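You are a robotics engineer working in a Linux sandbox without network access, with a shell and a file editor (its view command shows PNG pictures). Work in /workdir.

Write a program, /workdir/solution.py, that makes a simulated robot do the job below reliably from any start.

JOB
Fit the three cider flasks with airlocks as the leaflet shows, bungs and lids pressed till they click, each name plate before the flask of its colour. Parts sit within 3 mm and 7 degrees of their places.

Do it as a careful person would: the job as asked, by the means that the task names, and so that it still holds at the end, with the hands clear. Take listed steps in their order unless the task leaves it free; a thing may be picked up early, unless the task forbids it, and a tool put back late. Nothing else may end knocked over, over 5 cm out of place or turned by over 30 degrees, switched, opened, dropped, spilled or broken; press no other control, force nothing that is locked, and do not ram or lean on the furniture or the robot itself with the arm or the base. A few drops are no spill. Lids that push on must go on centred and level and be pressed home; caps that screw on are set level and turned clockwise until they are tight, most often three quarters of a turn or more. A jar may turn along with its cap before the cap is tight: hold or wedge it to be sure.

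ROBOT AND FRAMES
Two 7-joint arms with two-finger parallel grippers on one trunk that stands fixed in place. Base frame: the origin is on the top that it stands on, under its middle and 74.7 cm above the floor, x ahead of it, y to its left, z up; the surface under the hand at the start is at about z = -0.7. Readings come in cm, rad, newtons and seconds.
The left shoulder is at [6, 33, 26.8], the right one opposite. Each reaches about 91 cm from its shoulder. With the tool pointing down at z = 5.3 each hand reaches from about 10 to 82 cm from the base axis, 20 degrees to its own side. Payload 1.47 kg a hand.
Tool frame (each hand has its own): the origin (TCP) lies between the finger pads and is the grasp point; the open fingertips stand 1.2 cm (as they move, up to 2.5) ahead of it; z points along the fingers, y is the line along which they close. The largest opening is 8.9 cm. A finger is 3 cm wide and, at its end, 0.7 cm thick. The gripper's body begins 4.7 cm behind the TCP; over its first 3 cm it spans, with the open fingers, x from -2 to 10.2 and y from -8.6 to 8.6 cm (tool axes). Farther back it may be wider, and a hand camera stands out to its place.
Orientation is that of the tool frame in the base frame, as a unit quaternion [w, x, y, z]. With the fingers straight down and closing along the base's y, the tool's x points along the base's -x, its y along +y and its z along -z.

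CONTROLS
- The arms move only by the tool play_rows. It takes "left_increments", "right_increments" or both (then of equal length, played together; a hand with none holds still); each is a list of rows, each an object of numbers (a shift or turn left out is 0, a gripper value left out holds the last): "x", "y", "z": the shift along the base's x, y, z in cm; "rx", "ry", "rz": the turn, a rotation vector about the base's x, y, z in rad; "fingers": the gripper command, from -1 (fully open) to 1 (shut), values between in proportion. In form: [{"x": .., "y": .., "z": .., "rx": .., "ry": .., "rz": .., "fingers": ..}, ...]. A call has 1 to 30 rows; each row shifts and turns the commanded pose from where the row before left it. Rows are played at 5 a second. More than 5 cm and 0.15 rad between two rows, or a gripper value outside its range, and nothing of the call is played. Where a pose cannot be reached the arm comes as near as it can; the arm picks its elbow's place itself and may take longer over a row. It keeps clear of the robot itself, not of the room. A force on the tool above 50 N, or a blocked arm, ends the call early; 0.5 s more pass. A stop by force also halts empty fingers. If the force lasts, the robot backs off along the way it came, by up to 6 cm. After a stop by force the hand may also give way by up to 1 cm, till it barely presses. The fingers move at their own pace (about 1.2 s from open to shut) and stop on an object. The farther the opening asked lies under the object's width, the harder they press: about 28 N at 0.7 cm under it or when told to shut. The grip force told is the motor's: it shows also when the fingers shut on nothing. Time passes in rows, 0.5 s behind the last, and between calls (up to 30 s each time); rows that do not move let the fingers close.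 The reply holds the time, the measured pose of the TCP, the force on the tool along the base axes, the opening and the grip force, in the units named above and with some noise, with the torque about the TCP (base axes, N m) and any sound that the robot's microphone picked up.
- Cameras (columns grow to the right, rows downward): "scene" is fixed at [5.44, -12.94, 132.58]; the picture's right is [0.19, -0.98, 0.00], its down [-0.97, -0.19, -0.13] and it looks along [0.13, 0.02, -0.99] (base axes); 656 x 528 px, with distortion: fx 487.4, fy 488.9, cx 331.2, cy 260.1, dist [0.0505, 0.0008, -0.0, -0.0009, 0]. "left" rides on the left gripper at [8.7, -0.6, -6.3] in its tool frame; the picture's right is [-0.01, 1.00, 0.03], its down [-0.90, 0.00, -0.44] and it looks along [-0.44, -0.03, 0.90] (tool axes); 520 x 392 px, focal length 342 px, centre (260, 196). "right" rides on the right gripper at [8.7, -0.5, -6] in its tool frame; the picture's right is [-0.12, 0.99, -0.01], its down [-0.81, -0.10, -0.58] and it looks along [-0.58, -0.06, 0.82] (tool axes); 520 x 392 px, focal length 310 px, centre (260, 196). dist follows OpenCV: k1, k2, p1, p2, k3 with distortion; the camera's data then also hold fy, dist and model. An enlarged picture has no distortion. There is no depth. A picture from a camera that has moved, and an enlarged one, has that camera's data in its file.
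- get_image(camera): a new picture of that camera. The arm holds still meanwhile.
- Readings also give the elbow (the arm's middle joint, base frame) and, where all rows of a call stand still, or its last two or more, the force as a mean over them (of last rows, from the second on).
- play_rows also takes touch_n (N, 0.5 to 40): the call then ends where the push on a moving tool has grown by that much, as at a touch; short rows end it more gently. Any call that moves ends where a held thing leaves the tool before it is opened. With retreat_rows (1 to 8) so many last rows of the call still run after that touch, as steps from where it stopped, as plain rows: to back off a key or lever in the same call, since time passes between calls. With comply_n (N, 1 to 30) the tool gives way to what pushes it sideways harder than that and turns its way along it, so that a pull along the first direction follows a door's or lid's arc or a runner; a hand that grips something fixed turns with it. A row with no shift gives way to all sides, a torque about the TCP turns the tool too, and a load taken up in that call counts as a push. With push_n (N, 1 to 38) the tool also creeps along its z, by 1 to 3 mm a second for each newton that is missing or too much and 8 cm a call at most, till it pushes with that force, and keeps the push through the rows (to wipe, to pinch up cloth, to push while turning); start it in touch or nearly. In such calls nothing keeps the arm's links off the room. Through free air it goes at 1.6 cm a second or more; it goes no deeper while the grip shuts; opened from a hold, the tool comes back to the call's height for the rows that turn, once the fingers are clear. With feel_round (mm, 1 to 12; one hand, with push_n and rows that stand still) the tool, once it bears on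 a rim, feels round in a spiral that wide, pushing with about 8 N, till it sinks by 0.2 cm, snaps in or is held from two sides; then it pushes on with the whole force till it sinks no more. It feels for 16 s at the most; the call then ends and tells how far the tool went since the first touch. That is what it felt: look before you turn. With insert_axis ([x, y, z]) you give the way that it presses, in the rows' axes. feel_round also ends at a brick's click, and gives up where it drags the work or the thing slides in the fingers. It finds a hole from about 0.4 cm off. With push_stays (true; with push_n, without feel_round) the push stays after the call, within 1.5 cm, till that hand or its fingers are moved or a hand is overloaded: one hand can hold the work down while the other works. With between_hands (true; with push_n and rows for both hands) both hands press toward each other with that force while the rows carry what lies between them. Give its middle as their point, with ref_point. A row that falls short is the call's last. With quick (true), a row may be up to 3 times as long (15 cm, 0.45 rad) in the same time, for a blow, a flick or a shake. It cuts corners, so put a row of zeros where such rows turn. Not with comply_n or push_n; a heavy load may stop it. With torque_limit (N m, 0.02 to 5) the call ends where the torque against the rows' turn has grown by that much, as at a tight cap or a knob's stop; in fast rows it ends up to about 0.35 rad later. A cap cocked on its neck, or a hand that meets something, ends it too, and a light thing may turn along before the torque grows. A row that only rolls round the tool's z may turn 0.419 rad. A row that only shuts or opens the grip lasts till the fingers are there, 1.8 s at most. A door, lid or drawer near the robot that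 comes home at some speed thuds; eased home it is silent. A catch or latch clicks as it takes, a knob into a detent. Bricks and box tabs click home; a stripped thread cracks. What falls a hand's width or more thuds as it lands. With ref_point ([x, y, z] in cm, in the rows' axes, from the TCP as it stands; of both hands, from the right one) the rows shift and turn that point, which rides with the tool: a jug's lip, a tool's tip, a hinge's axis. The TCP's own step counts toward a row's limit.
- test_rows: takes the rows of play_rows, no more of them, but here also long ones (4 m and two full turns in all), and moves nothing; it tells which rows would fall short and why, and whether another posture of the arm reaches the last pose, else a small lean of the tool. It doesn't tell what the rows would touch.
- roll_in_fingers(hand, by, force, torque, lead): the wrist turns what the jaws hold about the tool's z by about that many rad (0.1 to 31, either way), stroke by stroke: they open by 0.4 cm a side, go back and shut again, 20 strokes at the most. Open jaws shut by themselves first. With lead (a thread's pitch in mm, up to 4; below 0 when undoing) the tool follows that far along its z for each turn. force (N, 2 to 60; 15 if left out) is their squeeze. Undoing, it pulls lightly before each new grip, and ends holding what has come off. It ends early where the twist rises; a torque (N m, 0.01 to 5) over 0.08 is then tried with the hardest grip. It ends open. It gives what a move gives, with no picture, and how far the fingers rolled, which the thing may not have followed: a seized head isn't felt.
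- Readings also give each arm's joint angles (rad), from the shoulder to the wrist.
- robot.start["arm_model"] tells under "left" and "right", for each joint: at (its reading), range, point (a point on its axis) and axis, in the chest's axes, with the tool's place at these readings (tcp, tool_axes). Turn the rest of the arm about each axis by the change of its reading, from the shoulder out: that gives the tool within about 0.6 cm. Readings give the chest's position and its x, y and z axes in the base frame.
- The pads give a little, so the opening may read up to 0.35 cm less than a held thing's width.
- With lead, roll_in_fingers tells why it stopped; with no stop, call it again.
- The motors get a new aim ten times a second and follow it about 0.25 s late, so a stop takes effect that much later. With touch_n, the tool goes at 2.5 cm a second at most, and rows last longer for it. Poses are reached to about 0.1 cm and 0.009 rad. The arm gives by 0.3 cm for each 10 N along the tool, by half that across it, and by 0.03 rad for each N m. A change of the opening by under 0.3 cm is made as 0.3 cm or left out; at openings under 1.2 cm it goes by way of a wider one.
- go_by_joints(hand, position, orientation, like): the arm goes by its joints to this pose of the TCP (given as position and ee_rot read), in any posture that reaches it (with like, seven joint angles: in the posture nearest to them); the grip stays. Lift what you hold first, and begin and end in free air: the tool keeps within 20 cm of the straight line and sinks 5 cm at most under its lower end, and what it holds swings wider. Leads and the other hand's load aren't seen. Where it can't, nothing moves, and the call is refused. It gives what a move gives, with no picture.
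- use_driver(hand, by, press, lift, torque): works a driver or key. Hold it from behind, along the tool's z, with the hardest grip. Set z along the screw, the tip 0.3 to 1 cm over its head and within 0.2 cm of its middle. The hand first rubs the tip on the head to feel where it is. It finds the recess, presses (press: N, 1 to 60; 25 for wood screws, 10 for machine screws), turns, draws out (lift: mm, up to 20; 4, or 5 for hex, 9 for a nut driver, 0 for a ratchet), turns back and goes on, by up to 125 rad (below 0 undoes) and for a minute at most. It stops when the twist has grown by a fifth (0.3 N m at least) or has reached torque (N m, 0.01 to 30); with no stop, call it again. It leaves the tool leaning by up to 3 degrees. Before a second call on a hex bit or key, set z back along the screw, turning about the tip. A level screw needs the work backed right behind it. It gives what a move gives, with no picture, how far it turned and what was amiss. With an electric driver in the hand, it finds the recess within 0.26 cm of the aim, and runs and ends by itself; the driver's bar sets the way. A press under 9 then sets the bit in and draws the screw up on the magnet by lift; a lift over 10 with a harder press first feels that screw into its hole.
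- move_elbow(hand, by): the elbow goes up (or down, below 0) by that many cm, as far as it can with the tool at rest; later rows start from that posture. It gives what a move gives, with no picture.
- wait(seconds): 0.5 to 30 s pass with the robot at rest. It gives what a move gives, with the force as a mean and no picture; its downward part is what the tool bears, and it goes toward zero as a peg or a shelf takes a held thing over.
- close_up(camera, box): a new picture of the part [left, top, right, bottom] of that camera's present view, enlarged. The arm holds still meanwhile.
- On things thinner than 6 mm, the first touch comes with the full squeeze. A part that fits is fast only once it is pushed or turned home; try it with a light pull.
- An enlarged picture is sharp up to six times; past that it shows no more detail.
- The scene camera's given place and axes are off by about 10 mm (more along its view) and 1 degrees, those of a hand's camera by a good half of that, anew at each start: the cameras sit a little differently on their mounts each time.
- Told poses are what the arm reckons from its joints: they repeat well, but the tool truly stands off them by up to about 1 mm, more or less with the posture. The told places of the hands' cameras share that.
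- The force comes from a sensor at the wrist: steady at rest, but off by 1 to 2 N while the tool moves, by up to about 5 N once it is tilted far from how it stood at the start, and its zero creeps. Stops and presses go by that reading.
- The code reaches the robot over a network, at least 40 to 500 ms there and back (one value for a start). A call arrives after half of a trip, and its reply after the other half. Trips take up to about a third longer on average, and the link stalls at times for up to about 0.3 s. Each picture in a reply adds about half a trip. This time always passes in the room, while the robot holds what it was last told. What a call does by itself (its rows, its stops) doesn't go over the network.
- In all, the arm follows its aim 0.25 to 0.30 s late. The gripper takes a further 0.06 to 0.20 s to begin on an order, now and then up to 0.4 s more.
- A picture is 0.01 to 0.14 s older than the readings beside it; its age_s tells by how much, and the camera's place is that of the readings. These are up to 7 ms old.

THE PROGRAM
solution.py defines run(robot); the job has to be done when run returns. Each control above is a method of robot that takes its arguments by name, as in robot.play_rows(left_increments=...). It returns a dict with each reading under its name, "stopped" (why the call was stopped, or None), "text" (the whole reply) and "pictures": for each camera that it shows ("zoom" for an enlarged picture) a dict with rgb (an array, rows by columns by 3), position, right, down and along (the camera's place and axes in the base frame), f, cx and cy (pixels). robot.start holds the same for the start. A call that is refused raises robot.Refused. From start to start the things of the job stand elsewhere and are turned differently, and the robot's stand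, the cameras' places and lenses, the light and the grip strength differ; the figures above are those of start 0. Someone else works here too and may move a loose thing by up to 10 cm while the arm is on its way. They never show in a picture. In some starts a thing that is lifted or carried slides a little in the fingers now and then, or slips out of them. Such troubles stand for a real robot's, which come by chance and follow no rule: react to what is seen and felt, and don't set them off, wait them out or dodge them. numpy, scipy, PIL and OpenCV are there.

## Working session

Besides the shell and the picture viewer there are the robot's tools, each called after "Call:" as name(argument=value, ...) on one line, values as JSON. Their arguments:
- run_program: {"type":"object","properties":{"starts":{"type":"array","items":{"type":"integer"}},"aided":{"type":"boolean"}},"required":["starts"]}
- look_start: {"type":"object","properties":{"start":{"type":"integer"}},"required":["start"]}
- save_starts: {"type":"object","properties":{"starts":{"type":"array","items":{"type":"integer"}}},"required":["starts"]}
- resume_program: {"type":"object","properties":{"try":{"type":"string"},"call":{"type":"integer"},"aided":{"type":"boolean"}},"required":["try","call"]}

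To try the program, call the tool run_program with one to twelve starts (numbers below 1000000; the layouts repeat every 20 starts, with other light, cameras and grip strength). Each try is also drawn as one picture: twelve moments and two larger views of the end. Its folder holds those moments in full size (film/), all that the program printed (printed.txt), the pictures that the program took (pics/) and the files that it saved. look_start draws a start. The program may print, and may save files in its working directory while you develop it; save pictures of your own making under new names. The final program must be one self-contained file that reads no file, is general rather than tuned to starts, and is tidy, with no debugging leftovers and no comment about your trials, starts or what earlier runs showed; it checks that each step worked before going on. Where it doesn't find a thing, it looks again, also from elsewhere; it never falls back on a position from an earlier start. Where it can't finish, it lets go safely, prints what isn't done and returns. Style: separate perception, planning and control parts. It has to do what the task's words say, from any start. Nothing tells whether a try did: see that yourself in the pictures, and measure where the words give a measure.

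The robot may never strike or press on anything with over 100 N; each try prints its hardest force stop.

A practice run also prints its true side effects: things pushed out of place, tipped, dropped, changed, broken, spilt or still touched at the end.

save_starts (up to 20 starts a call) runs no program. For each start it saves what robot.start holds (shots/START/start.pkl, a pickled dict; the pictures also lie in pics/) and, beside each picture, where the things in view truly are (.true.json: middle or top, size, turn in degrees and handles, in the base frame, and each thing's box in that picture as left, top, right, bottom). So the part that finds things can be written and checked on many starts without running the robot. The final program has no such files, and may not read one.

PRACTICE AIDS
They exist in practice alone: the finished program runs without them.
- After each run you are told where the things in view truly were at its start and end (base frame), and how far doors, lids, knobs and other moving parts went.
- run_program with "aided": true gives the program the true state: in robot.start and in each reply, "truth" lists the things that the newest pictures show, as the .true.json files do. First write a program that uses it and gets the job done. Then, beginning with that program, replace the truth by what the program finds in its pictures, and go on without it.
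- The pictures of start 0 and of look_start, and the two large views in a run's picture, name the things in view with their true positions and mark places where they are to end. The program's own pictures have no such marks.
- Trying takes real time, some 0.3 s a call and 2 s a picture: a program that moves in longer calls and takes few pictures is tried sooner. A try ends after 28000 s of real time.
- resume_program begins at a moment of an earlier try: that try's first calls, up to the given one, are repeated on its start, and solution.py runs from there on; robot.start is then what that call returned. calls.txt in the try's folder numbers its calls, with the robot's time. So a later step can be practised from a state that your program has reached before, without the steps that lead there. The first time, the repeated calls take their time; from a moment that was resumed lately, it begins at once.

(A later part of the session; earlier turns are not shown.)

```bash
cd /workdir; cat src/40_control*
```

```text
# ======================================================================================
# Control: the arms and their cameras
# ======================================================================================

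TOUCH = 4.0  # the least force that is told from the sensor's noise
LEAST_STIFFNESS = 10.0  # of an outstretched arm, in N for each cm


class Setback(Exception):
    """A step did not work out; what comes next depends on what is then seen."""


class Refusal(Setback):
    """The robot has not begun a move."""


class Driver:
    """Moves one arm at a time, and keeps the other one out of its way."""

    def __init__(self, robot, world):
        self.robot, self.world = robot, world
        self.arms = [Arm(side, robot.start) for side in ("left", "right")]
        self.clicks = 0

    def other(self, arm):
        return self.arms[arm is self.arms[0]]

    def space(self, arm, opening, **details):
        return working_space(self.world, self.arms, arm, opening, **details)

    def call(self, control, **arguments):
        """Runs a control that moves, and takes in its readings."""
        try:
            reply = getattr(self.robot, control)(**arguments)
        except self.robot.Refused as refusal:
            raise Refusal(f"{control} was refused: {refusal}") from refusal
        self.clicks += any(sound in str(reply.get("heard")) for sound in ("snap", "click"))
        for arm in self.arms:
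            arm.read(reply)
        for arm in self.arms:
            if arm.load and not arm.is_gripping:  # the grip also slackens for a moment when a part slides
                arm.read(self.robot.wait(seconds=1.0))
            if arm.load and not arm.is_gripping:
                lost, arm.load = replace(arm.load, pose=arm.tool @ arm.load.pose), None
                self.world.lose(lost)
                raise Setback(f"the {lost.shape.name} has left the fingers")
        return reply

    def look(self, arm):
        picture = self.robot.get_image(camera=arm.side)["pictures"][arm.side]
        other = self.other(arm)
        return View(picture, arm, np.vstack([MAST, arm.link_spheres(arm.posture), other.spheres(other.posture)]))

    def play(self, arm, rows, **options):
        for first in range(0, len(rows), 30):
            reply = self.call("play_rows", **{f"{arm.side}_increments": rows[first:first + 30]}, **options)
            if reply["stopped"]:
                break
        return reply

    def set_fingers(self, arm, opening):
        self.play(arm, [{"fingers": float(np.clip(1 - 2 * opening / FULL_OPENING, -1, 1))}] * 2)

    def move(self, arm, goal, stride=3.0, **options):
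        """Takes the tool straight to a pose. Returns whether nothing stopped it."""
        poses = [arm.tool, *straight_line(arm.tool, goal, stride)]
        steps = [np.concatenate(difference(*pair)).tolist() for pair in itertools.pairwise(poses)]
        rows = [dict(zip(("x", "y", "z", "rx", "ry", "rz"), step)) for step in steps]
        return not self.play(arm, rows, **options)["stopped"]

    def ease(self, arm, goal):
        """The same slowly and as exactly as it goes, with a second move that makes up for the first one's error."""
        return all(self.move(arm, goal, 0.4, touch_n=TOUCH) for _ in range(2))

    def arrive(self, arm, goal, gently=False, play=0.25):
        """Takes the tool through free air to a pose, and makes sure that it gets there."""
        for _ in range(3):
            unhindered = self.move(arm, goal, 0.5, touch_n=TOUCH) if gently else self.move(arm, goal)
            shift, turn = difference(arm.tool, goal)
            if length(shift) < play and length(turn) < 0.12 * play:
                return
            if not unhindered:
                break
        raise Setback(f"the {arm.side} hand is held up {length(shift):.1f} cm from its aim")

    def reach(self, arm, goal, gently=False):
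        """The same on the way down to a part or a place, noting the way back."""
        arm.way_back.append(arm.tool)
        self.arrive(arm, goal, gently)

    def back_out(self, arm, keep=0):
        """Retraces the way by which the hand has come down, but for its first so many legs."""
        for goal in arm.way_back[keep:][::-1]:
            self.arrive(arm, goal, play=0.8)
            arm.way_back.pop()

    def sink(self, arm, goal, force):
        """Goes straight down past the level of a pose until a force is met. Returns how far above it the tool ends.

        If the force is not met, what the arm has not followed of the move is taken back.
        """
        aim = at_level(arm.tool, goal[2, 3] - 0.4 - force / LEAST_STIFFNESS)
        if self.move(arm, aim, 0.25, touch_n=force):
            self.play(arm, [{"z": (arm.tool[2, 3] - aim[2, 3]).item() / 3}] * 3)
        return arm.tool[2, 3] - goal[2, 3]

    def swing(self, arm, posture):
        tool = arm.tool_at(posture)
        x, y, z, w = Rotation.from_matrix(tool[:3, :3]).as_quat().tolist()
        reply = self.call("go_by_joints", hand=arm.side, position=tool[:3, 3].tolist(),
                          orientation=[w, x, y, z], like=posture.tolist())
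        if reply["stopped"]:
            raise Setback(reply["stopped"])

    def travel(self, arm, posture):
        """Takes an arm to a posture by its joints, at cruise level."""
        self.back_out(arm)
        other = self.other(arm)
        space = Space(self.world, arm, other.spheres(other.posture), arm.opening, arm.load)
        for choice in range(3):
            for route in itertools.islice(space.routes(arm.posture, posture), choice, choice + 1):
                with suppress(Refusal):
                    for stop in route:
                        self.swing(arm, stop)
                    return
        arm.shunned.append(posture)
        raise Setback(f"the {arm.side} arm has no free way")

    def park(self, arm):
        if arm.way_back or np.abs(arm.posture - arm.parking).max() > 0.3:
            self.travel(arm, arm.parking)

    def bring(self, arm, posture):
        self.park(self.other(arm))
        self.travel(arm, posture)

    def enter(self, visit):
        self.bring(visit.arm, visit.entry_posture)
        self.reach(visit.arm, visit.look)


# ======================================================================================
# Control: looking round
# ======================================================================================

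# Whence the rack is looked at: the bearing in its frame, the angle from the vertical, and the picture's top.
RACK_SIGHTS = np.radians([(0, 35, 90), (90, 40, 90), (180, 35, 90), (-90, 15, 0)])
MOST_LOOKS = 16  # in one search


class Scout:
    """Takes the pictures from which the world is known."""

    def __init__(self, driver):
        self.driver, self.world, self.arms = driver, driver.world, driver.arms
        self.losses_searched = 0

    def look_at(self, target, direction, distance, upward=np.zeros(3), arms=None):
        """A list with a view of a target by the handiest arm; it is empty if no arm can take one."""
        for arm in arms or sorted(self.arms, key=lambda arm: abs(length((target - arm.shoulder)[:2]) - 35)):
            for posture in self.driver.space(arm, arm.opening).viewpoints(target, direction, distance, upward)[:9:8]:
                with suppress(Setback):
                    self.driver.bring(arm, posture)
                    return [self.driver.look(arm)]
        return []

    def locate_rack(self):
        """Looks out from high up until the rack is found. Returns the views."""
        headings, views = {arm: min(arm.heading, 25) for arm in self.arms}, []
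        for turn, pitch in ((0, -12), (35, -12), (0, -30), (0, 10), (70, -12)):
            for arm in sorted(self.arms, key=lambda arm: -arm.tool[2, 3]):
                with suppress(Setback):
                    self.driver.bring(arm, lookout(arm, headings[arm] + turn, pitch))
                    arm.parking = arm.parking if turn else arm.posture
                    views.append(self.driver.look(arm))
            self.world.rack = views and find_rack(views, self.arms, self.world.fixtures)
            if self.world.rack:
                return views
        raise Setback("the rack is not to be seen")

    def study_rack(self, views, swerve):
        """Adds views from all round the rack, and calibrates the cameras on it."""
        rack = self.world.rack
        for arm in sorted(self.arms, key=lambda arm: -length(arm.shoulder - rack.middle)):
            for bearing, slant, top in RACK_SIGHTS:
                direction = np.cos(slant) * Z + np.sin(slant) * level_direction(bearing + swerve)
                direction, upward = np.array([direction, level_direction(top)]) @ rack.pose[:3, :3].T
                views += self.look_at(rack.middle, direction, 46, upward, [arm])
        self.world.rack = calibrate(rack, views, self.world.screens())

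    def feel_bench(self, views):
        """Finds the height of the bench by touch, and makes the cameras agree with it."""
        driver, world, opening, height = self.driver, self.world, 2.0, 1.2
        for visit in itertools.islice(bench_visits(world, self.arms, opening, height), 3):
            with suppress(Setback):
                driver.set_fingers(visit.arm, opening)
                driver.enter(visit)
                driver.reach(visit.arm, visit.goal, gently=True)
                error = driver.sink(visit.arm, shifted(-height * Z) @ visit.goal, 1.5 * TOUCH)
                driver.back_out(visit.arm)
                if abs(error) < 0.7:
                    for thing in [world.rack, *world.loose]:
                        thing.pose = shifted(error * Z) @ thing.pose
                    world.rack = calibrate(world.rack, views, world.screens(), rise=0.0)
                    return

    def survey(self):
        """Finds the rack and all that lies about. Returns the kind of name plate for each flask."""
        world = self.world
        world.fixtures = [Thing(ARM_FOOT, shifted(arm.shoulder * (1, 1, 0))) for arm in self.arms]
        world.fixtures.append(Thing(MAST_FOOT, np.eye(4)))
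        views = self.locate_rack()
        world.fixtures.append(Thing(WALL, world.rack.pose))
        for arm in self.arms:
            arm.parking = parking(world, arm)
        for swerve in (0.0, 0.6, -0.6):
            self.study_rack(views, swerve)
            if plates := match_plates(views, world):
                self.search(list(views), FURNITURE)
                self.feel_bench(views)
                return plates
        raise Setback("the colours of the flasks can't be told apart")

    def search(self, views, furniture=()):
        """Looks over the bench until all parts, and any furniture asked for, are found or no place is left.

        It begins with two looks at each place where something has lately gone missing.
        """
        def looks_at(place, radius=6):
            return sum(length(place - spot) < radius for spot in tried)

        world, tried = self.world, []
        losses, self.losses_searched = world.losses[self.losses_searched:], len(world.losses)
        for count in range(MOST_LOOKS + 1):
            targets = [loss for loss in losses if looks_at(loss, 12) < 2]
            if not targets or count == MOST_LOOKS:
                doubtful = take_stock(world, views) if views else []
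                world.admit([thing for thing in doubtful if thing.shape in KINDS and looks_at(thing.middle) > 2])
                wants_parts = any(map(world.missing, KINDS))
                unsure = [thing.middle for thing in doubtful
                          if world.missing(thing.shape) and looks_at(thing.middle) <= 2 * (thing.shape in KINDS)]
                unseen = least_seen(views, world, 2.5 if wants_parts else 1.0, tried, losses)
                targets = unsure + unseen if count % 3 < 2 else unseen + unsure
                if count == MOST_LOOKS or not (targets and any(map(world.missing, [*KINDS, *furniture]))):
                    break
            tried.append(targets[0])
            away = unit((targets[0] - world.rack.middle) * (1, 1, 0))
            views += self.look_at(targets[0], Z + 0.2 * away + 0.3 * level_direction(2.4 * count), 46)
        world.admit(doubtful)


# ======================================================================================
# Control: moving the parts
# ======================================================================================

SEATING_PLAY = 0.35  # how far above its place a part may seem to stop and still be in it
SEEN_PLAY = 0.5  # and how far from it it may seem to the camera
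CENTRE_PLAY = 0.22  # the same for a part that nothing centres
SEEN_TILT = 0.12
HELD_PRESS = 28.0  # with more than this, a part slides in the fingers
BEFORE_SLOT = 0.8  # how far in front of its slot a plate is stood to be gripped anew


class Fitter:
    """Carries out one transfer."""

    def __init__(self, driver, transfer):
        self.driver, self.world, self.transfer = driver, driver.world, transfer
        self.arm, self.kind, self.width = transfer.pick.arm, transfer.part.shape, transfer.grasp.width
        self.origin = transfer.pick

    def part_at(self, visit):
        """The part as it stands when the hand is at the goal of a visit."""
        return replace(self.transfer.part, pose=visit.goal @ inverse(self.transfer.grasp.pose))

    def has_room(self, visit, play):
        space = self.driver.space(self.arm, (self.width, self.width + play), ignore=[self.transfer.part])
        return space.hand_room(np.array([visit.above, visit.goal])).min() > -HAND_MARGIN

    def look_at_part(self, expected):
        """Returns the part's pose as it is seen now, provided that it is near the expected one."""
        part = self.transfer.part
        follow_up(self.world, self.driver.look(self.arm), part)
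        seen = replace(part, pose=nearest_spin(part, expected))
        is_gone = part not in self.world.loose or length(seen.corners - expected.corners).max() > 1.2
        if is_gone or seen.pose[:3, 2] @ expected.pose[:3, 2] < 0.97:
            raise Setback(f"the {self.kind.name} does not lie as it was seen")
        return seen.pose

    def take(self):
        """Comes down on the part, with a last look just before the fingers pass it, and grips it."""
        driver, arm, part = self.driver, self.arm, self.transfer.part
        driver.back_out(arm)
        driver.set_fingers(arm, self.width + PICK_PLAY)
        driver.enter(self.origin)
        planned = self.part_at(self.origin)
        pose = self.look_at_part(planned)
        self.origin = self.origin.moved(pose @ inverse(planned.pose))
        if not self.has_room(self.origin, PICK_PLAY):
            raise Setback(f"the fingers have no room beside the {self.kind.name}")
        poses = np.array(straight_line(self.origin.look, self.origin.above, 0.5))
        driver.reach(arm, poses[part.distance(carried(poses, fingertip(arm.opening) * Z)) > 0.8][-1], gently=True)
        if not has_stayed(part, driver.look(arm), self.world):
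            self.world.lose(part)
            raise Setback(f"the {self.kind.name} has been moved")
        driver.arrive(arm, self.origin.above, gently=True)
        driver.reach(arm, self.origin.goal, gently=True)
        self.world.loose.remove(part)
        self.grip(replace(part, pose=pose))

    def grip(self, part):
        """Closes the fingers on a part, which centres it between them."""
        driver, arm = self.driver, self.arm
        driver.set_fingers(arm, self.width - self.kind.squeeze)
        if not (arm.is_gripping and -0.8 < arm.opening - self.width < 0.45):
            self.world.lose(part)
            driver.set_fingers(arm, self.width + PICK_PLAY)
            raise Setback(f"the fingers have not closed on the {self.kind.name}")
        in_hand = inverse(arm.tool) @ part.pose
        arm.load = replace(part, pose=shifted(-replace(part, pose=in_hand).middle * Y) @ in_hand)

    def corrected(self, planned, view, held, at_rack):
        """A visit, corrected by where a view shows the held part and, if it goes there, the rack."""
        self.arm.load = replace(held, pose=inverse(view.tool) @ held.pose)
        offset = rack_offset(view, self.world, held) if at_rack else np.eye(4)
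        goal = offset @ self.part_at(planned).pose @ inverse(self.arm.load.pose)
        visit = planned.moved(goal @ inverse(planned.goal))
        visit.above = shifted(planned.above[:3, 3] - planned.goal[:3, 3]) @ goal
        if at_rack and not self.has_room(visit, PLACE_PLAY):
            raise Setback(f"the {self.kind.name} sits too far askew in the fingers")
        return visit

    def line_up(self, planned, at_rack):
        """Brings the held part over its place, as the camera sees both. Returns the corrected visit."""
        driver, arm = self.driver, self.arm
        driver.reach(arm, planned.above, gently=not at_rack)
        for _ in range(3):
            view = driver.look(arm)
            held = find_held(replace(arm.load, pose=view.tool @ arm.load.pose), view)
            visit = self.corrected(planned, view, held, at_rack)
            shift, turn = difference(arm.tool, visit.above)
            driver.move(arm, visit.above, 1.0)
            if length(shift) < 0.4 and length(turn) < 0.05:
                break
        return visit

    def square_up(self, planned):
        """Stands a plate that is held by its faces on the board and grips it anew. Returns the corrected visit.

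        The camera sees it edge-on, and can't tell how it has swung on the way.
        """
        driver, arm, seat = self.driver, self.arm, self.transfer.seat
        stand = planned.moved(shifted(self.kind.depth * seat.scale * Z - BEFORE_SLOT * seat.pose[:3, 1]))
        driver.reach(arm, stand.above)
        arm.way_back.append(arm.tool)
        driver.sink(arm, stand.goal, TOUCH)
        self.let_go()
        driver.move(arm, stand.goal, 1.0)
        self.grip(self.part_at(stand))
        view = driver.look(arm)
        return self.corrected(planned, view, find_standing(self.part_at(stand), view, self.world), at_rack=True)

    def let_go(self):
        self.arm.load = None
        self.driver.set_fingers(self.arm, max(self.width, self.arm.opening) + PLACE_PLAY)

    def set_down(self, planned):
        """Rests the part on the bench, or in the place from which it was taken."""
        driver, arm = self.driver, self.arm
        driver.enter(planned)
        visit = self.line_up(planned, at_rack=False)
        arm.way_back.append(arm.tool)
        for _ in range(3):
            if driver.sink(arm, visit.goal, TOUCH) < SEATING_PLAY:
                break
        self.let_go()
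        self.world.loose.append(self.part_at(planned))

    def lower(self, goal):
        """Lowers the held part, harder if it catches on a rim. Returns how far above its place it stops."""
        driver, arm = self.driver, self.arm
        driver.ease(arm, shifted((self.kind.depth + 0.4) * Z) @ goal)
        height = driver.sink(arm, goal, TOUCH)
        return height if height < SEATING_PLAY else driver.sink(arm, goal, 2 * TOUCH)

    def insert(self, planned):
        """Puts the held part into its place, feeling round for it if need be. Returns whether it is in."""
        driver, arm, kind = self.driver, self.arm, self.kind
        goal = self.line_up(planned, at_rack=True).goal
        arm.way_back.append(arm.tool)
        if kind.let_go:
            return driver.ease(arm, goal)
        height = self.lower(goal)
        if not SEATING_PLAY < height < kind.depth + SEATING_PLAY:
            return height < SEATING_PLAY
        driver.play(arm, [{}] * 10, push_n=min(kind.press + 2, HELD_PRESS), feel_round=5, insert_axis=[0, 0, -1])
        return arm.tool[2, 3] - goal[2, 3] < max(SEATING_PLAY, 0.4 * kind.depth)

    def insert_edge_on(self, planned):
        """The same for a plate that is held by its faces, which is tried at several places along its slot.

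        If it stops half way in, it has swung in the fingers.
        """
        driver, arm, seat = self.driver, self.arm, self.transfer.seat
        visit, depth = self.square_up(planned), self.kind.depth * seat.scale
        for along in (0.0, 0.3, -0.3, 0.6, -0.6):
            goal = shifted(along * seat.pose[:3, 0]) @ visit.goal
            over = shifted((depth + 0.7) * Z) @ goal
            driver.move(arm, at_level(arm.tool, over[2, 3]))
            arm.way_back[-1] = shifted(Z) @ over
            driver.move(arm, over, 0.5)
            height = self.lower(goal)
            if height < depth - 0.25:
                break
        return height < SEATING_PLAY

    def press_home(self):
        """Presses on the part's closed top with the fingertips."""
        driver, arm, part = self.driver, self.arm, self.transfer.seat
        opening, tool = 1.5, arm.tool
        corner = -PAD_WIDTH / 2 * np.clip(tool[2, 0] / 0.2, -1, 1)
        tip = carried(tool, (corner, 0, fingertip(opening)))
        tip[2] = Thing(finger_shape(opening), tool).corners[:, 2].min()
        touching = shifted(part.to_world(self.kind.height * Z) - tip) @ tool
        driver.arrive(arm, at_level(tool, touching[2, 3] + 1.2))
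        arm.way_back[2:] = [arm.tool]
        driver.set_fingers(arm, opening)
        if arm.is_gripping:
            self.let_go()
            raise Setback(f"the {self.kind.name} stands too high to be pressed")
        driver.arrive(arm, shifted(1.2 * Z) @ touching)
        arm.way_back.append(arm.tool)
        driver.sink(arm, touching, self.kind.press)

    def check_seated(self):
        """Looks whether the part is in its seat; if not, it counts as loose or lost again."""
        seat = self.transfer.seat
        self.driver.back_out(self.arm, keep=1)
        found = find_seated(seat, self.driver.look(self.arm), self.world)
        if not found:
            self.world.lose(seat)
            raise Setback(f"the {self.kind.name} is not where it was left")
        is_off = length(found.middle - seat.middle) > (SEEN_PLAY if self.kind.press else CENTRE_PLAY)
        if self.kind.clicks or is_off or found.pose[2, 2] < np.cos(SEEN_TILT):
            self.world.loose.append(found)
            raise Setback(f"the {self.kind.name} is not home")

    def seat(self):
        """Puts the part into its seat, and makes sure that it is home: by its click if it has one."""
        def has_clicked():
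            return self.kind.clicks and driver.clicks > clicks

        driver, arm, place = self.driver, self.arm, self.transfer.place
        driver.enter(place)
        clicks = driver.clicks
        insert = self.insert_edge_on if self.width < EDGE_ON_WIDTH else self.insert
        for _ in range(3):
            driver.back_out(arm, keep=1)
            if insert(place) or has_clicked():
                break
        else:
            raise Setback(f"the {self.kind.name} does not go into its place")
        if self.kind.press and not has_clicked():
            driver.sink(arm, arm.tool, min(self.kind.press, HELD_PRESS))
        self.let_go()
        if self.kind.clicks and not has_clicked():
            with suppress(Setback):
                self.press_home()
        if not has_clicked():
            self.check_seated()


# ======================================================================================
# Control: the job
# ======================================================================================

FLASK_ORDER = (1, 0, 2)  # the middle flask is the hardest to get at once the others are fitted
ATTEMPTS = 6


class Job:
    """Works through the leaflet's steps."""

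    def __init__(self, robot):
        self.world = World()
        self.driver = Driver(robot, self.world)
        self.scout = Scout(self.driver)

    def attempt(self, kind, flask):
        """Makes one transfer towards filling a seat. Returns False if there is none to be made."""
        world, driver = self.world, self.driver
        if len(world.losses) > self.scout.losses_searched or not world.parts(kind):
            self.scout.search([])
        transfer = next_transfer(world, driver.arms, world.seat(kind, flask))
        if not transfer:
            for part in world.parts(kind):  # they may have been mistaken, and are looked for anew
                world.lose(part)
            return False
        fitter = Fitter(driver, transfer)
        try:
            fitter.take()
            if transfer.seat:
                fitter.seat()
                world.fitted[kind, flask] = transfer.seat
                fitter.arm.shunned.clear()
            else:
                fitter.set_down(transfer.place)
            driver.back_out(fitter.arm)
        except Setback as setback:
            print(f"Setback: {setback}.")
            fitter.arm.shunned.append(fitter.arm.posture)
            self.recover(fitter)
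        return True

    def recover(self, fitter):
        """Puts back what is still held, and lifts the hand clear."""
        for _ in range(3):
            with suppress(Setback):
                if fitter.arm.load:
                    fitter.set_down(fitter.origin)
                self.driver.back_out(fitter.arm)
                return
        raise Setback(f"the {fitter.arm.side} hand can't be got clear")

    def fill(self, kind, flask):
        for _ in range(ATTEMPTS):
            if (kind, flask) in self.world.fitted or not self.attempt(kind, flask):
                break

    def work(self):
        """Goes round the flasks twice in each step, as a seat may be easier to fill once other parts are gone."""
        plates = self.scout.survey()
        for flask in 2 * FLASK_ORDER:
            self.fill(plates[flask], flask)
        for step, kind in enumerate(AIRLOCK):
            for flask in 2 * FLASK_ORDER:
                if step == 0 or (AIRLOCK[step - 1], flask) in self.world.fitted:
                    self.fill(kind, flask)

    def withdraw(self):
        for arm in self.driver.arms:
            with suppress(Setback):
                self.driver.park(arm)

    def report(self):
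        undone = []
        for flask, where in enumerate(("left", "middle", "right")):
            for name, kinds in [("name plate", PLATES)] + [(kind.name, [kind]) for kind in AIRLOCK]:
                if not any((kind, flask) in self.world.fitted for kind in kinds):
                    undone.append(f"the {name} of the {where} flask")
        print("Not done: " + ", ".join(undone) + "." if undone else "All three flasks are fitted.")


def run(robot):
    job = Job(robot)
    try:
        job.work()
    except Setback as setback:
        print(f"Giving up: {setback}.")
    job.withdraw()
    job.report()
```

```bash
cd /workdir; cat src/30_planning*
```

```text
# ======================================================================================
# Planning: free space and the ways through it
# ======================================================================================

CRUISE_LEVEL = 31.0  # over the table; nothing on it is taller, and all long moves stay above it
CRUISE_SLACK = 0.3  # how far from their limits the joints stay in long moves
WORK_SLACK = 0.12
LOOK_BACK = 9.5  # how far the hand stands off to see past its fingers
HAND_MARGIN = 0.25
LINK_MARGIN = 1.5
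SELF_MARGIN = 2.5  # the robot stops an arm that comes nearer to itself
FAR = 5.0  # clearances are not told apart beyond this


def gaps(spheres, others):
    """The least distance between two sets of spheres, for each of many pairs of sets."""
    here, there = spheres[..., :3], others[..., :3]
    squares = (length(here) ** 2)[..., None] + (length(there) ** 2)[..., None, :]
    apart = np.sqrt(np.maximum(squares - 2 * here @ np.swapaxes(there, -1, -2), 0))
    return (apart - spheres[..., 3:] - others[..., None, :, 3]).min(axis=(-1, -2))


def lookout(arm, heading, pitch):
    """A high, compact posture, turned inward by heading, its camera tipped outward by pitch."""
    shoulder, elbow = -0.1, 1.0
    wrist = np.pi - shoulder - elbow - np.radians(pitch) + np.arcsin(arm.mount[0, 2])
    return np.array([np.radians(heading), shoulder, 0, elbow, 0, wrist, 0])


@dataclass(eq=False)
class Visit:
    """A way down from cruise level: by a pose to look from, and one straight above the goal."""

    arm: Arm
    entry_posture: np.ndarray
    goal_posture: np.ndarray
    entry: np.ndarray
    look: np.ndarray
    above: np.ndarray
    goal: np.ndarray
    cost: float

    def moved(self, motion):
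        return replace(self, look=motion @ self.look, above=motion @ self.above, goal=motion @ self.goal)


class Space:
    """The room that one arm has, with its fingers at one or more openings and perhaps a load."""

    def __init__(self, world, arm, other_arm, openings, load=None, ignore=()):
        self.arm, self.table, self.things = arm, world.table, world.things(but=ignore)
        self.hand = np.vstack([hand_spheres(opening, arm.mount) for opening in np.atleast_1d(openings)])
        self.load = np.pad(load.corners, ((0, 0), (0, 1))) if load else np.empty((0, 4))
        self.load = self.load[::1 + len(self.load) // 30]
        self.robot = np.vstack([MAST - (0, 0, 0, SELF_MARGIN - LINK_MARGIN), other_arm])
        self.things += [Thing(ARM_GUARD, thing.pose) for thing in self.things if thing.shape is ARM_FOOT]

    def from_things(self, spheres):
        centres, radii = spheres[..., :3].reshape(-1, 3), spheres[..., 3].ravel()
        clear = np.full(len(centres), FAR)
        for thing in self.things:
            near = np.flatnonzero(length(centres - thing.middle) < thing.radius + radii + FAR)
            if len(near):
                clear[near] = np.minimum(clear[near], thing.distance(centres[near]) - radii[near])
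        return clear.reshape(spheres.shape[:-1]).min(axis=-1, initial=FAR)

    def height(self, spheres):
        return (spheres[..., 2] - spheres[..., 3]).min(axis=-1) - self.table

    def hand_room(self, tools):
        """The clearance that the hand has to spare at each tool pose."""
        hand = carried_spheres(tools, self.hand)
        return np.minimum(self.from_things(hand) - HAND_MARGIN, FAR * self.height(hand))

    def laden_hand(self, tools):
        return carried_spheres(tools, np.vstack([self.hand, self.load]))

    def laden_room(self, tools):
        return self.from_things(self.laden_hand(tools)) - HAND_MARGIN

    def arm_room(self, postures):
        """The clearance that the links have to spare, and the whole arm from the robot itself."""
        links, hand = self.arm.link_spheres(postures), self.laden_hand(self.arm.tool_at(postures))
        joints = np.concatenate([[joint] * len(row) for joint, row in LINKS])
        moving = links[:, joints > 0]
        own = np.min([gaps(hand, links[:, joints < 5]), gaps(links[:, joints > 3], links[:, joints < 2]),
                      gaps(hand, self.robot), gaps(moving, self.robot)], axis=0)
        return np.minimum(own - SELF_MARGIN, np.minimum(self.from_things(moving), self.height(moving)) - LINK_MARGIN)

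    def cruise_room(self, postures):
        """As arm_room, for a hand and forearm that also have to stay above the cruise level."""
        forearm = self.arm.link_spheres(postures)[:, -11:]
        outer = np.concatenate([self.laden_hand(self.arm.tool_at(postures)), forearm], axis=1)
        return np.min([self.arm_room(postures) - 1.0, self.from_things(outer) - LINK_MARGIN,
                       self.height(outer) - CRUISE_LEVEL], axis=0)

    def effort(self, postures, start):
        """How awkward each posture is, and how far from a start."""
        travel = np.abs(postures - start) @ (0.25, 0.15, 0.25, 0.1, 0.2, 0.1, 0.08)
        twist = 0.3 * np.abs(postures[:, [2, 4]]).sum(axis=1) + 3 * ramp(postures[:, 1], -0.7, -1.4)
        strain = ramp(self.arm.slack(postures), 0.7, 0.0) + 2 * ramp(postures[:, 3], 1.0, 0.4)
        return travel + twist + strain + sum(4 * ramp(length(postures - bad), 0.9, 0.3) for bad in self.arm.shunned)

    def stand_offs(self, tools, distance):
        """For each tool pose, one farther back along the fingers, swerving if need be, and the room on the way."""
        backs, room = tools.copy(), np.full(len(tools), -FAR)
        for swerve in (0, 0.3 * Y, -0.3 * Y, 0.4 * X, -0.4 * X):
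            tight = np.flatnonzero(room < 0.5)
            if len(tight):
                ends = tools[tight] @ shifted(distance * (swerve - Z))
                gained = self.laden_room(np.linspace(tools[tight], ends, 6)[1:]).min(axis=0)
                better = gained > room[tight] + 0.1
                backs[tight[better]], room[tight[better]] = ends[better], gained[better]
        return backs, room

    def visit(self, tools, lift, start):
        """The easiest visit to any of some tool poses, or None."""
        tools = tools[self.hand_room(tools) > 0]
        if not len(tools):
            return None
        aboves = shifted(lift * Z) @ tools
        looks, room = self.stand_offs(aboves, LOOK_BACK - lift)
        room = np.minimum(room, self.hand_room(np.linspace(tools, aboves, 3)).min(axis=0))
        free = np.flatnonzero(room > 0)
        postures, index = self.arm.solve(tools[free], swivels=16)
        index = free[index]
        costs = self.effort(postures, start) + ramp(room, 1.0, 0.0)[index]
        order = np.argsort(costs)[:150]
        order = order[(self.arm.slack(postures[order]) > WORK_SLACK) & (self.arm_room(postures[order]) > 0)]
        for _ in range(min(len(order), 6)):
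            best, which = order[0], index[order[0]]
            way_out = self.way_out(postures[best], tools[which], aboves[which], looks[which])
            if way_out:
                entry, posture = way_out
                cost = (costs[best] + self.effort(posture[None], start)[0]) / 2
                return Visit(self.arm, posture, postures[best], entry, looks[which], aboves[which], tools[which], cost)
            order = order[length(postures[order] - postures[best]) > 0.5]
            if not len(order):
                break
        return None

    def followed(self, posture, poses):
        """The posture at the end of a row of tool poses, if the arm has room all along it."""
        postures = self.arm.follow(posture, poses)
        if postures is None or self.arm.slack(postures).min() < WORK_SLACK or self.arm_room(postures).min() < 0:
            return None
        return postures[-1] if np.abs(np.diff([posture, *postures], axis=0)).max() < 0.4 else None

    def way_out(self, posture, goal, above, look):
        """A tool pose at cruise level that straight moves lead to from a goal, and the posture there."""
        posture = self.followed(posture, straight_line(goal, above, 3.0) + straight_line(above, look, 3.0))
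        if posture is None:
            return None
        outward = unit((look[:3, 3] - self.arm.shoulder) * (1, 1, 0))
        rise = max(CRUISE_LEVEL + 1.0 - self.height(self.laden_hand(look)), 0.0)
        for out, aside in ((0, 0), (-10, 0), (12, 0), (-20, 0), (22, 0), (8, 20), (8, -20), (-8, 28), (-8, -28)):
            entry = shifted(out * outward + aside * np.cross(Z, outward) + rise * Z) @ look
            poses = np.array(straight_line(look, entry, 3.0))
            if self.laden_room(poses).min() > HAND_MARGIN:
                end = self.followed(posture, poses)
                if end is not None and self.cruises(end[None])[0]:
                    return entry, end
        return None

    def at_ease(self, postures):
        """Whether each posture keeps well away from the joints' limits and from a stretched elbow."""
        return (self.arm.slack(postures) > CRUISE_SLACK) & (postures[..., 1] > -1.1) & (postures[..., 3] > 0.75)

    def cruises(self, postures):
        """Whether each posture is fit to begin or end a long move."""
        return self.at_ease(postures) & (self.cruise_room(postures) > 0)

    def viewpoints(self, target, direction, distance, upward=np.zeros(3)):
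        """Postures at cruise level, best first, from which the camera sees a target.

        They are near the wanted direction and distance, with the picture's top towards upward.
        """
        dome = [np.cos(lean) * Z + np.sin(lean) * level_direction(full_circle(10)) for lean in (0.2, 0.5, 0.8)]
        rays = np.vstack([unit(direction + 1e-3), *dome])
        eyes = target + distance * np.vstack([rays, 1.25 * rays])
        blocked = np.any([thing.hides(target, eyes) & (thing.distance(target[None]) > 1) for thing in self.things], 0)
        x, y, z = unit(target - eyes).T
        aimed = shifted(eyes) @ turned(Z, np.arctan2(y, x)) @ turned(Y, np.arccos(z))
        cameras = (aimed[:, None] @ turned(Z, full_circle(12))).reshape(-1, 4, 4)
        tools = cameras @ inverse(self.arm.mount)
        astray = 5 * length(rays - rays[0])
        costs = np.repeat(np.concatenate([astray, astray + 0.6]) + 3 * blocked, 12)
        costs += cameras[:, :3, 1] @ upward + 2 * ramp(tools[:, 2, 2], -0.7, 0.0)
        costs += 10 * (self.height(self.laden_hand(tools)) < CRUISE_LEVEL)
        postures, index = self.arm.solve(tools, swivels=8)
        postures = postures[np.argsort(costs[index] + self.effort(postures, self.arm.posture))[:400]]
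        postures = postures[self.cruises(postures)]
        eyes = (self.arm.tool_at(postures) @ self.arm.mount)[:, :3, 3]
        sights = np.insert(np.linspace(eyes, target, 12, axis=1)[:, 3:], 3, 4.0, axis=2)
        hidden = np.minimum(gaps(sights, self.arm.link_spheres(postures)), gaps(sights, self.robot)) < 0
        return postures[np.argsort(hidden, kind="stable")]

    def detours(self, start, goal, count=500):
        """Postures at cruise level by way of which a joint motion might go, the nearest first."""
        chance, tucked = np.random.default_rng(0), lookout(self.arm, 0, -15)
        tucked[[0, 6]] = (start + goal)[[0, 6]] / 2
        vias = chance.dirichlet((1, 1, 0.5), count) @ [start, goal, tucked]
        vias += np.linspace(0, 1.2, count)[:, None] * chance.normal(size=(count, 7))
        vias = vias[self.cruises(vias)]
        return vias[np.argsort(length(vias - start) ** 2 + length(vias - goal) ** 2)]

    def routes(self, start, goal):
        """Rows of postures from start to goal with free joint motions between them, the most direct first."""
        def is_free(here, there):
            sweep = np.linspace(here, there, 2 + int(np.abs(there - here).max() / 0.08))
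            return self.cruise_room(sweep).min() >= needed

        needed = min(0.0, self.cruise_room(np.array([start, goal])).min() - 0.2)
        if is_free(start, goal):
            yield self.stops(start, goal)
        firsts, lasts = [], []
        for via in self.detours(start, goal):
            chains = []
            if is_free(start, via):
                firsts.append(via)
                chains = [[via, last] for last in lasts]
            if is_free(via, goal):
                lasts.append(via)
                chains = [[via] if first is via else [first, via] for first in firsts]
            for chain in sorted(chains, key=lambda chain: length(chain[-1] - chain[0]))[:4]:
                if is_free(chain[0], chain[-1]):
                    yield [stop for leg in itertools.pairwise([start, *chain, goal]) for stop in self.stops(*leg)]
                    break

    def stops(self, start, goal):
        """Cuts a joint motion into pieces in which the tool stays near the straight line."""
        shares = np.linspace(0, 1, 9)
        for count in range(1, 8):
            stops = np.linspace(start, goal, count + 1)
            track = self.arm.tool_at(np.linspace(stops[:-1], stops[1:], len(shares)))[..., :3, 3]
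            chord = track[0] + shares[:, None, None] * (track[-1] - track[0])
            sag = np.minimum(track[0], track[-1])[:, 2] - track[..., 2]
            if length(track - chord).max() < 14 and sag.max() < 3:
                break
        return list(stops[1:])


def parking(world, arm):
    """The lookout that is turned as far outward as the wall allows."""
    postures = np.array([lookout(arm, heading, -15) for heading in range(50, -81, -10)])
    room = Space(world, arm, MAST, FULL_OPENING).cruise_room(postures)
    best = np.argmax(np.minimum(room, 0))
    return postures[best + np.cumprod(room[best + 1:] > 0).sum()]


def working_space(world, arms, arm, openings, **details):
    """The room that an arm has while the other one is parked."""
    other = arms[arm is arms[0]]
    return Space(world, arm, other.spheres(other.parking), openings, **details)


# ======================================================================================
# Planning: grasps and transfers
# ======================================================================================

PICK_PLAY = 1.3  # how much wider than a part the fingers open to come down on it
PLACE_PLAY = 0.7  # and to leave it
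LOWEST_GRIP = 0.3  # how near to the table they come


@dataclass(eq=False)
class Grasp:
    """A tool pose in the frame of a part, and the part's width there."""

    pose: np.ndarray
    width: float
    cost: float


@dataclass(eq=False)
class Transfer:
    """How one arm takes a part to its seat or, if there is none, to another place on the bench."""

    part: Thing
    grasp: Grasp
    pick: Visit
    place: Visit
    seat: Thing = None

    @property
    def cost(self):
        return self.grasp.cost + self.pick.cost + self.place.cost


def fingertip_place(grip, scale, lean, reach):
    """Where in a part's xz plane the fingertips come, so that no corner of them is more than reach past its axis."""
    x, z = PAD_WIDTH * (2 * lean / np.pi - 0.5) - grip.aside, grip.low * scale
    if reach < FAR:
        x = min(x, reach - PAD_WIDTH * np.cos(lean))
        z = max(z + min(x, 0) * np.tan(lean), LOWEST_GRIP)
    return np.array([x, 0, z]) + PAD_WIDTH / 2 * np.array([np.cos(lean), 0, np.sin(lean)])


def grasps(part):
    """Ways to hold a part, the tool leaning about the line along which it closes; the easiest come first.

    They come from the part's top, unless it stands on that.
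    """
    kind, found = part.shape, []
    frame, grips, reaches, widest = np.eye(4), kind.grips, [FAR], kind.solids[0].corners
    if not is_upright(part):
        grips = [grip for grip in grips if grip.width > 0.95 * np.ptp(widest[:, 0])]
        reaches = [widest[:, 1].max() * part.scale - LOWEST_GRIP]
    if part.pose[2, 2] < -0.5:
        frame = shifted(kind.height * part.scale * Z) @ turned(X, np.pi)
        grips = [Grip(grips[0].width, kind.height - widest[:, 2].max() + LOWEST_GRIP, np.pi / 2)]
    elif 0.6 < reaches[0] < FAR:
        reaches.append(0.6)
    tilts = np.radians(np.linspace(-90, 90, 13 if kind.is_round else 25))
    for grip, tilt, reach in itertools.product(grips, tilts, reaches):
        lean, width = abs(tilt), grip.width * part.scale
        tip = fingertip_place(grip, part.scale, lean, reach) * (np.sign(tilt), 1, 1)
        pose = turned(Z, grip.spin) @ shifted(tip) @ turned(Y, np.pi - tilt) @ shifted(-fingertip(width) * Z)
        low_camera = max(tilt, 0) * (6 if width < EDGE_ON_WIDTH else 1.5)
        cost = 0.5 * lean + 1.2 * lean ** 2 + low_camera + grip.cost + (reach < reaches[0])
        found.append(Grasp(frame @ pose, width, cost))
    return sorted(found, key=lambda grasp: grasp.cost)


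def closings(part):
    """A part's widths, each with the frames about its widest solid whose y runs across it there, more or less level."""
    kind = part.shape
    frame = part.pose @ shifted(part.scale * kind.solids[0].frame[:3, 3])
    ends = part.pose @ shifted(part.scale * kind.middle) @ turned(X, [-np.pi / 2, np.pi / 2])
    spins = [full_circle(24)] if kind.is_round else [full_circle(2), full_circle(2) + np.pi / 2]
    for frames in [frame @ turned(Z, spin) for spin in spins] + [ends]:
        width = np.ptp(part.corners @ frames[0, :3, 1])
        frames = frames[np.abs(frames[:, 2, 1]) < 0.45]
        if len(frames) and width + PICK_PLAY < FULL_OPENING:
            yield width, frames


def pinches(part, bite):
    """A part's widths, each with many tool poses in which the pads reach over it by at least some bite."""
    solid, floor = part.shape.solids[0], part.corners[:, 2].min() + LOWEST_GRIP
    core = np.mgrid[-1:1:5j, -1:1:5j, -1:1:5j].reshape(3, -1).T * solid.half * (Z if solid.is_round else 1)
    core = np.unique(part.to_world(carried(solid.frame, core)), axis=0)
    offsets = [(x, 0, z) for x in (0, -0.6, 0.6, -1.2, 1.2, -2.6, 2.6) for z in (1.0, 0.4, -0.6, -1.5)]
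    for width, frames in closings(part):
        tips = (frames[:, None, None] @ turned(Y, full_circle(24))[:, None] @ shifted(offsets)).reshape(-1, 4, 4)
        tips = tips[tips[:, 2, 2] < -0.2]
        lowest = tips[:, 2, 3] - np.abs(tips[:, 2, :2]) @ (PAD_WIDTH / 2, (width + PICK_PLAY) / 2 + 0.7)
        tips = tips @ shifted(np.outer(np.maximum(floor - lowest, 0) / tips[:, 2, 2], Z))
        x, _, z = carried(inverse(tips), core).T
        tips = tips[np.minimum(PAD_WIDTH / 2 - np.abs(x), -z).max(axis=0) > bite]
        yield width, np.random.default_rng(0).permutation(tips)[:800] @ shifted(-fingertip(width) * Z)


def spun(part):
    """The poses that all put a part in the same place; in one of them its y is level."""
    if not part.shape.is_round:
        return part.pose @ turned(Z, full_circle(2))
    return part.pose @ turned(Z, np.arctan2(part.pose[2, 1], part.pose[2, 0]) + full_circle(24))


def nearest_spin(part, other):
    """Of the poses that put a part in the same place, the one nearest to the pose of another."""
    relative = inverse(part.pose) @ other.pose
    spin = np.arctan2(relative[1, 0] - relative[0, 1], relative[0, 0] + relative[1, 1])
    return part.pose @ turned(Z, spin if part.shape.is_round else np.pi * np.round(spin / np.pi))


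def free_spots(world, arms):
    """Roomy places on the bench within easy reach, the best first."""
    spots = world.bench_grid(4.0).reshape(-1, 3)
    room = np.min([thing.distance(spots) for thing in world.things()] + [length(spots) - 10], axis=0)
    reaches = np.array([length((spots - arm.shoulder)[:, :2]) for arm in arms])
    awkward = ramp(reaches, 60, 85) + ramp(reaches, 35, 15)
    costs = awkward.mean(axis=0) + 2 * awkward.min(axis=0)
    costs += 3 * ramp(room, 14, 4) + length(spots - world.rack.middle) / 60
    for _ in range(8):
        best = spots[np.argmin(costs + 100 * (room < 6))]
        costs[length(spots - best) < 12] = np.inf
        yield best


def bench_visits(world, arms, opening, height):
    """Visits that bring upright fingers to a height over free places on the bench."""
    upright = turned(Z, full_circle(12)) @ turned(Y, np.pi)
    for spot in free_spots(world, arms):
        tools = shifted(spot + (height + fingertip(opening)) * Z) @ upright
        for arm in sorted(arms, key=lambda arm: length(arm.shoulder - world.rack.middle)):
            if visit := working_space(world, arms, arm, opening).visit(tools, 1.0, arm.posture):
                yield visit


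class Planner:
    """Plans how one part is moved."""

    def __init__(self, world, arms, part):
        self.world, self.arms, self.part = world, arms, part
        self.holds = [(arm, grasp) for grasp in grasps(part) for arm in arms]
        self.pick_here = cache(lambda arm, grasp: self.pick(arm, grasp, spun(part)))

    def visit(self, arm, grasp, poses, play, lift, start):
        load = replace(self.part, pose=inverse(grasp.pose))
        space = working_space(self.world, self.arms, arm, (grasp.width, grasp.width + play), load=load, ignore=[self.part])
        return space.visit(poses @ grasp.pose, lift, start)

    def pick(self, arm, grasp, poses):
        on_table = self.part.corners[:, 2].min() < self.world.table + 1 and self.part.shape.is_round
        return self.visit(arm, grasp, poses, PICK_PLAY, 0.8 + (0 if on_table else self.part.shape.depth), arm.posture)

    def place(self, arm, grasp, poses, start):
        return self.visit(arm, grasp, poses, PLACE_PLAY, self.part.shape.depth + 1.3, start)

    def transfer(self, poses):
        """The easiest way to take the part to any of some poses in one grasp, or None."""
        best = None
        for arm, grasp in self.holds:
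            if best and grasp.cost + 1.0 > best.cost:
                break
            pick = self.pick_here(arm, grasp)
            place = pick and self.place(arm, grasp, poses, pick.entry_posture)
            if place and (not best or grasp.cost + pick.cost + place.cost < best.cost):
                best = Transfer(self.part, grasp, pick, place)
        return best

    def to_seat(self, seat):
        transfer = self.transfer(shifted(seat.shape.let_go * Z) @ spun(seat))
        return transfer and replace(transfer, seat=seat)

    def seating_grasps(self, seat):
        """The easiest few arms and grasps with which the part could be put into a seat."""
        poses = shifted(seat.shape.let_go * Z) @ spun(seat)
        able = ((arm, grasp) for grasp in grasps(seat) for arm in self.arms if self.place(arm, grasp, poses, arm.posture))
        return list(itertools.islice(able, 3))

    def to_bench(self, attitude, onward):
        """A transfer that rests the part on the bench so that one of some arms and grasps can take it on, or None."""
        if not any(self.pick_here(arm, grasp) for arm, grasp in self.holds):
            return None
        rested = resting(self.part.shape, self.part.scale, attitude, 0.0)
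        for spot in free_spots(self.world.without(self.part), self.arms):
            poses = shifted(spot) @ turned(Z, full_circle(12)) @ rested.pose
            handy = [any(self.pick(arm, grasp, pose[None]) for arm, grasp in onward) for pose in poses]
            if any(handy) and (transfer := self.transfer(np.vstack([spun(replace(rested, pose=pose))[::2] for pose in poses[handy]]))):
                return transfer
        return None

    def towards(self, seat):
        """The first transfer on the part's way to a seat: it is stood up or, failing that, laid on its side."""
        kind, onward = seat.shape, self.seating_grasps(seat)
        lying = resting(kind, seat.scale, turned(Y if kind.is_round else -X, np.radians(kind.tilts[0])), 0.0)
        righting = [grasp for grasp in grasps(lying) if 0.4 < -grasp.pose[2, 2] < 0.8]
        return onward and (self.to_bench(np.eye(4), onward)
                           or self.to_bench(lying.pose, list(itertools.product(self.arms, righting))))

    def into_the_open(self):
        """A transfer that takes the part out of a tight place by whatever can be got hold of, or None."""
        part = self.part
        rested = resting(part.shape, part.scale, part.pose, 0.0)
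        for bite, arm in itertools.product((0.9, 0.3), self.arms):
            for width, tools in pinches(part, bite):
                space = working_space(self.world, self.arms, arm, (width, width + PICK_PLAY), ignore=[part])
                pick = space.visit(tools, 0.8, arm.posture)
                for spot in free_spots(self.world.without(part), self.arms) if pick else ():
                    grasp = Grasp(inverse(part.pose) @ pick.goal, width, 0.0)
                    poses = shifted(spot) @ turned(Z, full_circle(12)) @ rested.pose
                    if place := self.place(arm, grasp, poses, pick.entry_posture):
                        return Transfer(part, grasp, pick, place)
        return None


def next_transfer(world, arms, seat):
    """What to move next so as to fill a seat: a part for it, straight or by way of the bench, or a part in its way."""
    def plans():
        yield from (Planner(world, arms, part).to_seat(seat) for part in parts)
        yield from (Planner(world, arms, part).towards(seat) for part in parts)
        for part, other in itertools.product(parts, world.parts(*AIRLOCK)):
            if other is not part and length(other.middle - [part.middle, seat.middle]).min() < 15:
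                unhindered = Planner(world.without(other), arms, part)
                if unhindered.to_seat(seat) or unhindered.towards(seat):
                    yield Planner(world, arms, other).to_bench(np.eye(4), [(arm, grasps(other)[0]) for arm in arms])
        for planner in (Planner(world, arms, part) for part in parts):
            yield planner.seating_grasps(seat) and planner.into_the_open()

    parts = sorted(world.parts(seat.shape), key=lambda part: world.rack.to_local(part.middle)[0])
    parts = [part for part in parts if length(part.middle - seat.middle) < 4] or parts
    return next(filter(None, plans()), None)
```

```bash
cd /workdir; cat dev/x_drop.py; cat dev/prep.py; cat dev/x_dev.py; cat dev/build.py; ls runs | tail -20
```

```text
def run(robot):
    import sys,io,contextlib; sys.path.insert(0,'/workdir/dev')
    from rec import Rec, watchdog
    import trace_dev
    watchdog(900); robot=Rec(robot); G=dict(globals()); G['Driver']=type('D',(Driver,),{}); trace_dev.install(G,robot)
    np.set_printoptions(formatter={'float':lambda x:'%+.2f'%x})
    job=Job(robot); job.scout.survey(); d,w=job.driver,job.world; arm=d.arms[0]
    i=min(range(3),key=lambda i:length(w.seat(LID,i).middle-arm.tool[:3,3])); seat=w.seat(LID,i)
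    T=lambda:{t['name'].split()[-1]:t for t in robot.last.get('truth') or [] if length((t['centre']-seat.middle)[:2])<3.5 and t['centre'][2]>12}
    def show(): return ' '.join(f"{k}{np.round(np.subtract(T()[k]['centre'],(35,10.2,0)),1).tolist()[:2+(k=='lid')]}/{T()[k]['tilt']}" for k in ('bell','lid','cup') if k in T()).replace(',','').replace('0.0','0')
    d.move(arm,shifted(.6*Z)@arm.tool); d.look(arm); d.play(arm,[{}])
    arm.load=replace(seat,pose=inverse(arm.tool)@shifted(T()['lid']['centre']-seat.middle)@seat.pose)
    def aim():
        view=d.look(arm); held=find_held(replace(arm.load,pose=view.tool@arm.load.pose),view); arm.load=replace(held,pose=inverse(view.tool)@held.pose)
        return rack_offset(view,w,held)@seat.pose@inverse(arm.load.pose)
    def centre(goal):
        for n in range(14):
            e=carried(goal,arm.load.pose[:3,3])-carried(arm.tool,arm.load.pose[:3,3])
            if length(e[:2])<.02+.002*n and abs(e[2])<.1: break
            d.play(arm,[dict(zip('xyz',(.5*e+.04*(-1)**(n//2)*Z).tolist()))])
        return n,-e
    def sweep(goal):
        d.move(arm,shifted(1.05*Z)@goal,.5); a=np.arange(14)*np.pi/6; r=.92
        P=np.array([(0,0),(r/2,0),*np.c_[r*np.cos(a),r*np.sin(a)],(r/2,0),(0,0)]); d.play(arm,[dict(x=float(x),y=float(y)) for x,y in np.diff(P,axis=0)])
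    try:
        goal=aim()
        for o in TRIALS:
            g=shifted((*o,H))@goal; d.move(arm,g,.4); n,e=centre(g); print(o,n,e,show(),end=' -> ')
            load,arm.load=arm.load,None; op=arm.opening; d.set_fingers(arm,op+.8); print(show(),end=' -> ')
            d.move(arm,shifted(.05*Z)@goal,.4); d.set_fingers(arm,3.0); arm.load=load; print(show(),arm.opening,flush=True)
            d.move(arm,shifted(1.05*Z)@goal,.4)
            b=T().get('bell')
            if not b or length(np.subtract(b['centre'],T()['cup']['centre'])[:2])>.15: sweep(goal)
            d.move(arm,shifted(2.4*Z)@goal,.5); goal=aim()
        g=shifted((0,0,H))@goal; d.move(arm,g,.4); n,e=centre(g); print(n,e,show(),end=' -> '); arm.load=None; d.set_fingers(arm,5.2); print(show())
        d.move(arm,shifted((.15,.1,2.6))@goal); d.set_fingers(arm,1.5); print(show()); d.sink(arm,shifted(Z)@goal,4); print(show(),arm.tool[:3,3]); d.sink(arm,arm.tool,40); print(show(),arm.tool[:3,3]); d.move(arm,shifted(3*Z)@arm.tool); print(show())
    finally: robot.save()
H=.6
TRIALS=[(.12,0),(-.12,0),(0,.12),(0,-.12),(.09,.09),(-.09,-.09)]
"""python dev/prep.py RUN CALL [N]: prepares a resume with the logged world; it stops after N more parts are fitted"""
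import sys,glob,pickle
L=pickle.load(open(glob.glob(f'/workdir/runs/{sys.argv[1]}*')[0]+'/log.pkl','rb')); c=int(sys.argv[2]); W=L['worlds'] or {}; k=max([k for k in W if k<=c],default=None)
pickle.dump(dict(start=L['start'],call=c,world=W.get(k),more=int((sys.argv+[99])[3])),open('/workdir/tmp/resume.pkl','wb')); print('world from call',k)
_run = run
def run(robot):
    import sys; sys.path.insert(0,'/workdir/dev')
    from rec import Rec, watchdog
    import trace_dev
    watchdog(2700); robot=Rec(robot); trace_dev.install(globals(),robot)
    try: _run(robot)
    finally: robot.save()
import glob,sys
src=''.join(open(f).read() for f in sorted(glob.glob('/workdir/src/*.py'))).rstrip()+'\n'
open('/workdir/dev/lib.py','w').write(src)
if len(sys.argv)>1:
    extra=''.join('\n\n'+open(f).read() for f in sys.argv[1:] if f!='final')
    open('/workdir/solution.py','w').write(src+extra)
compile(src,'lib','exec'); print(src.count('\n'),'lines')
025_start106
025_start107
026_start106
027_start107
028_start108
028_start109
028_start111
028_start113
029_start113
030_start113
031_start113
032_start113
033_start114
033_start117
033_start118
033_start119
034_start113
035_start113
036_start113
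037_start113
```

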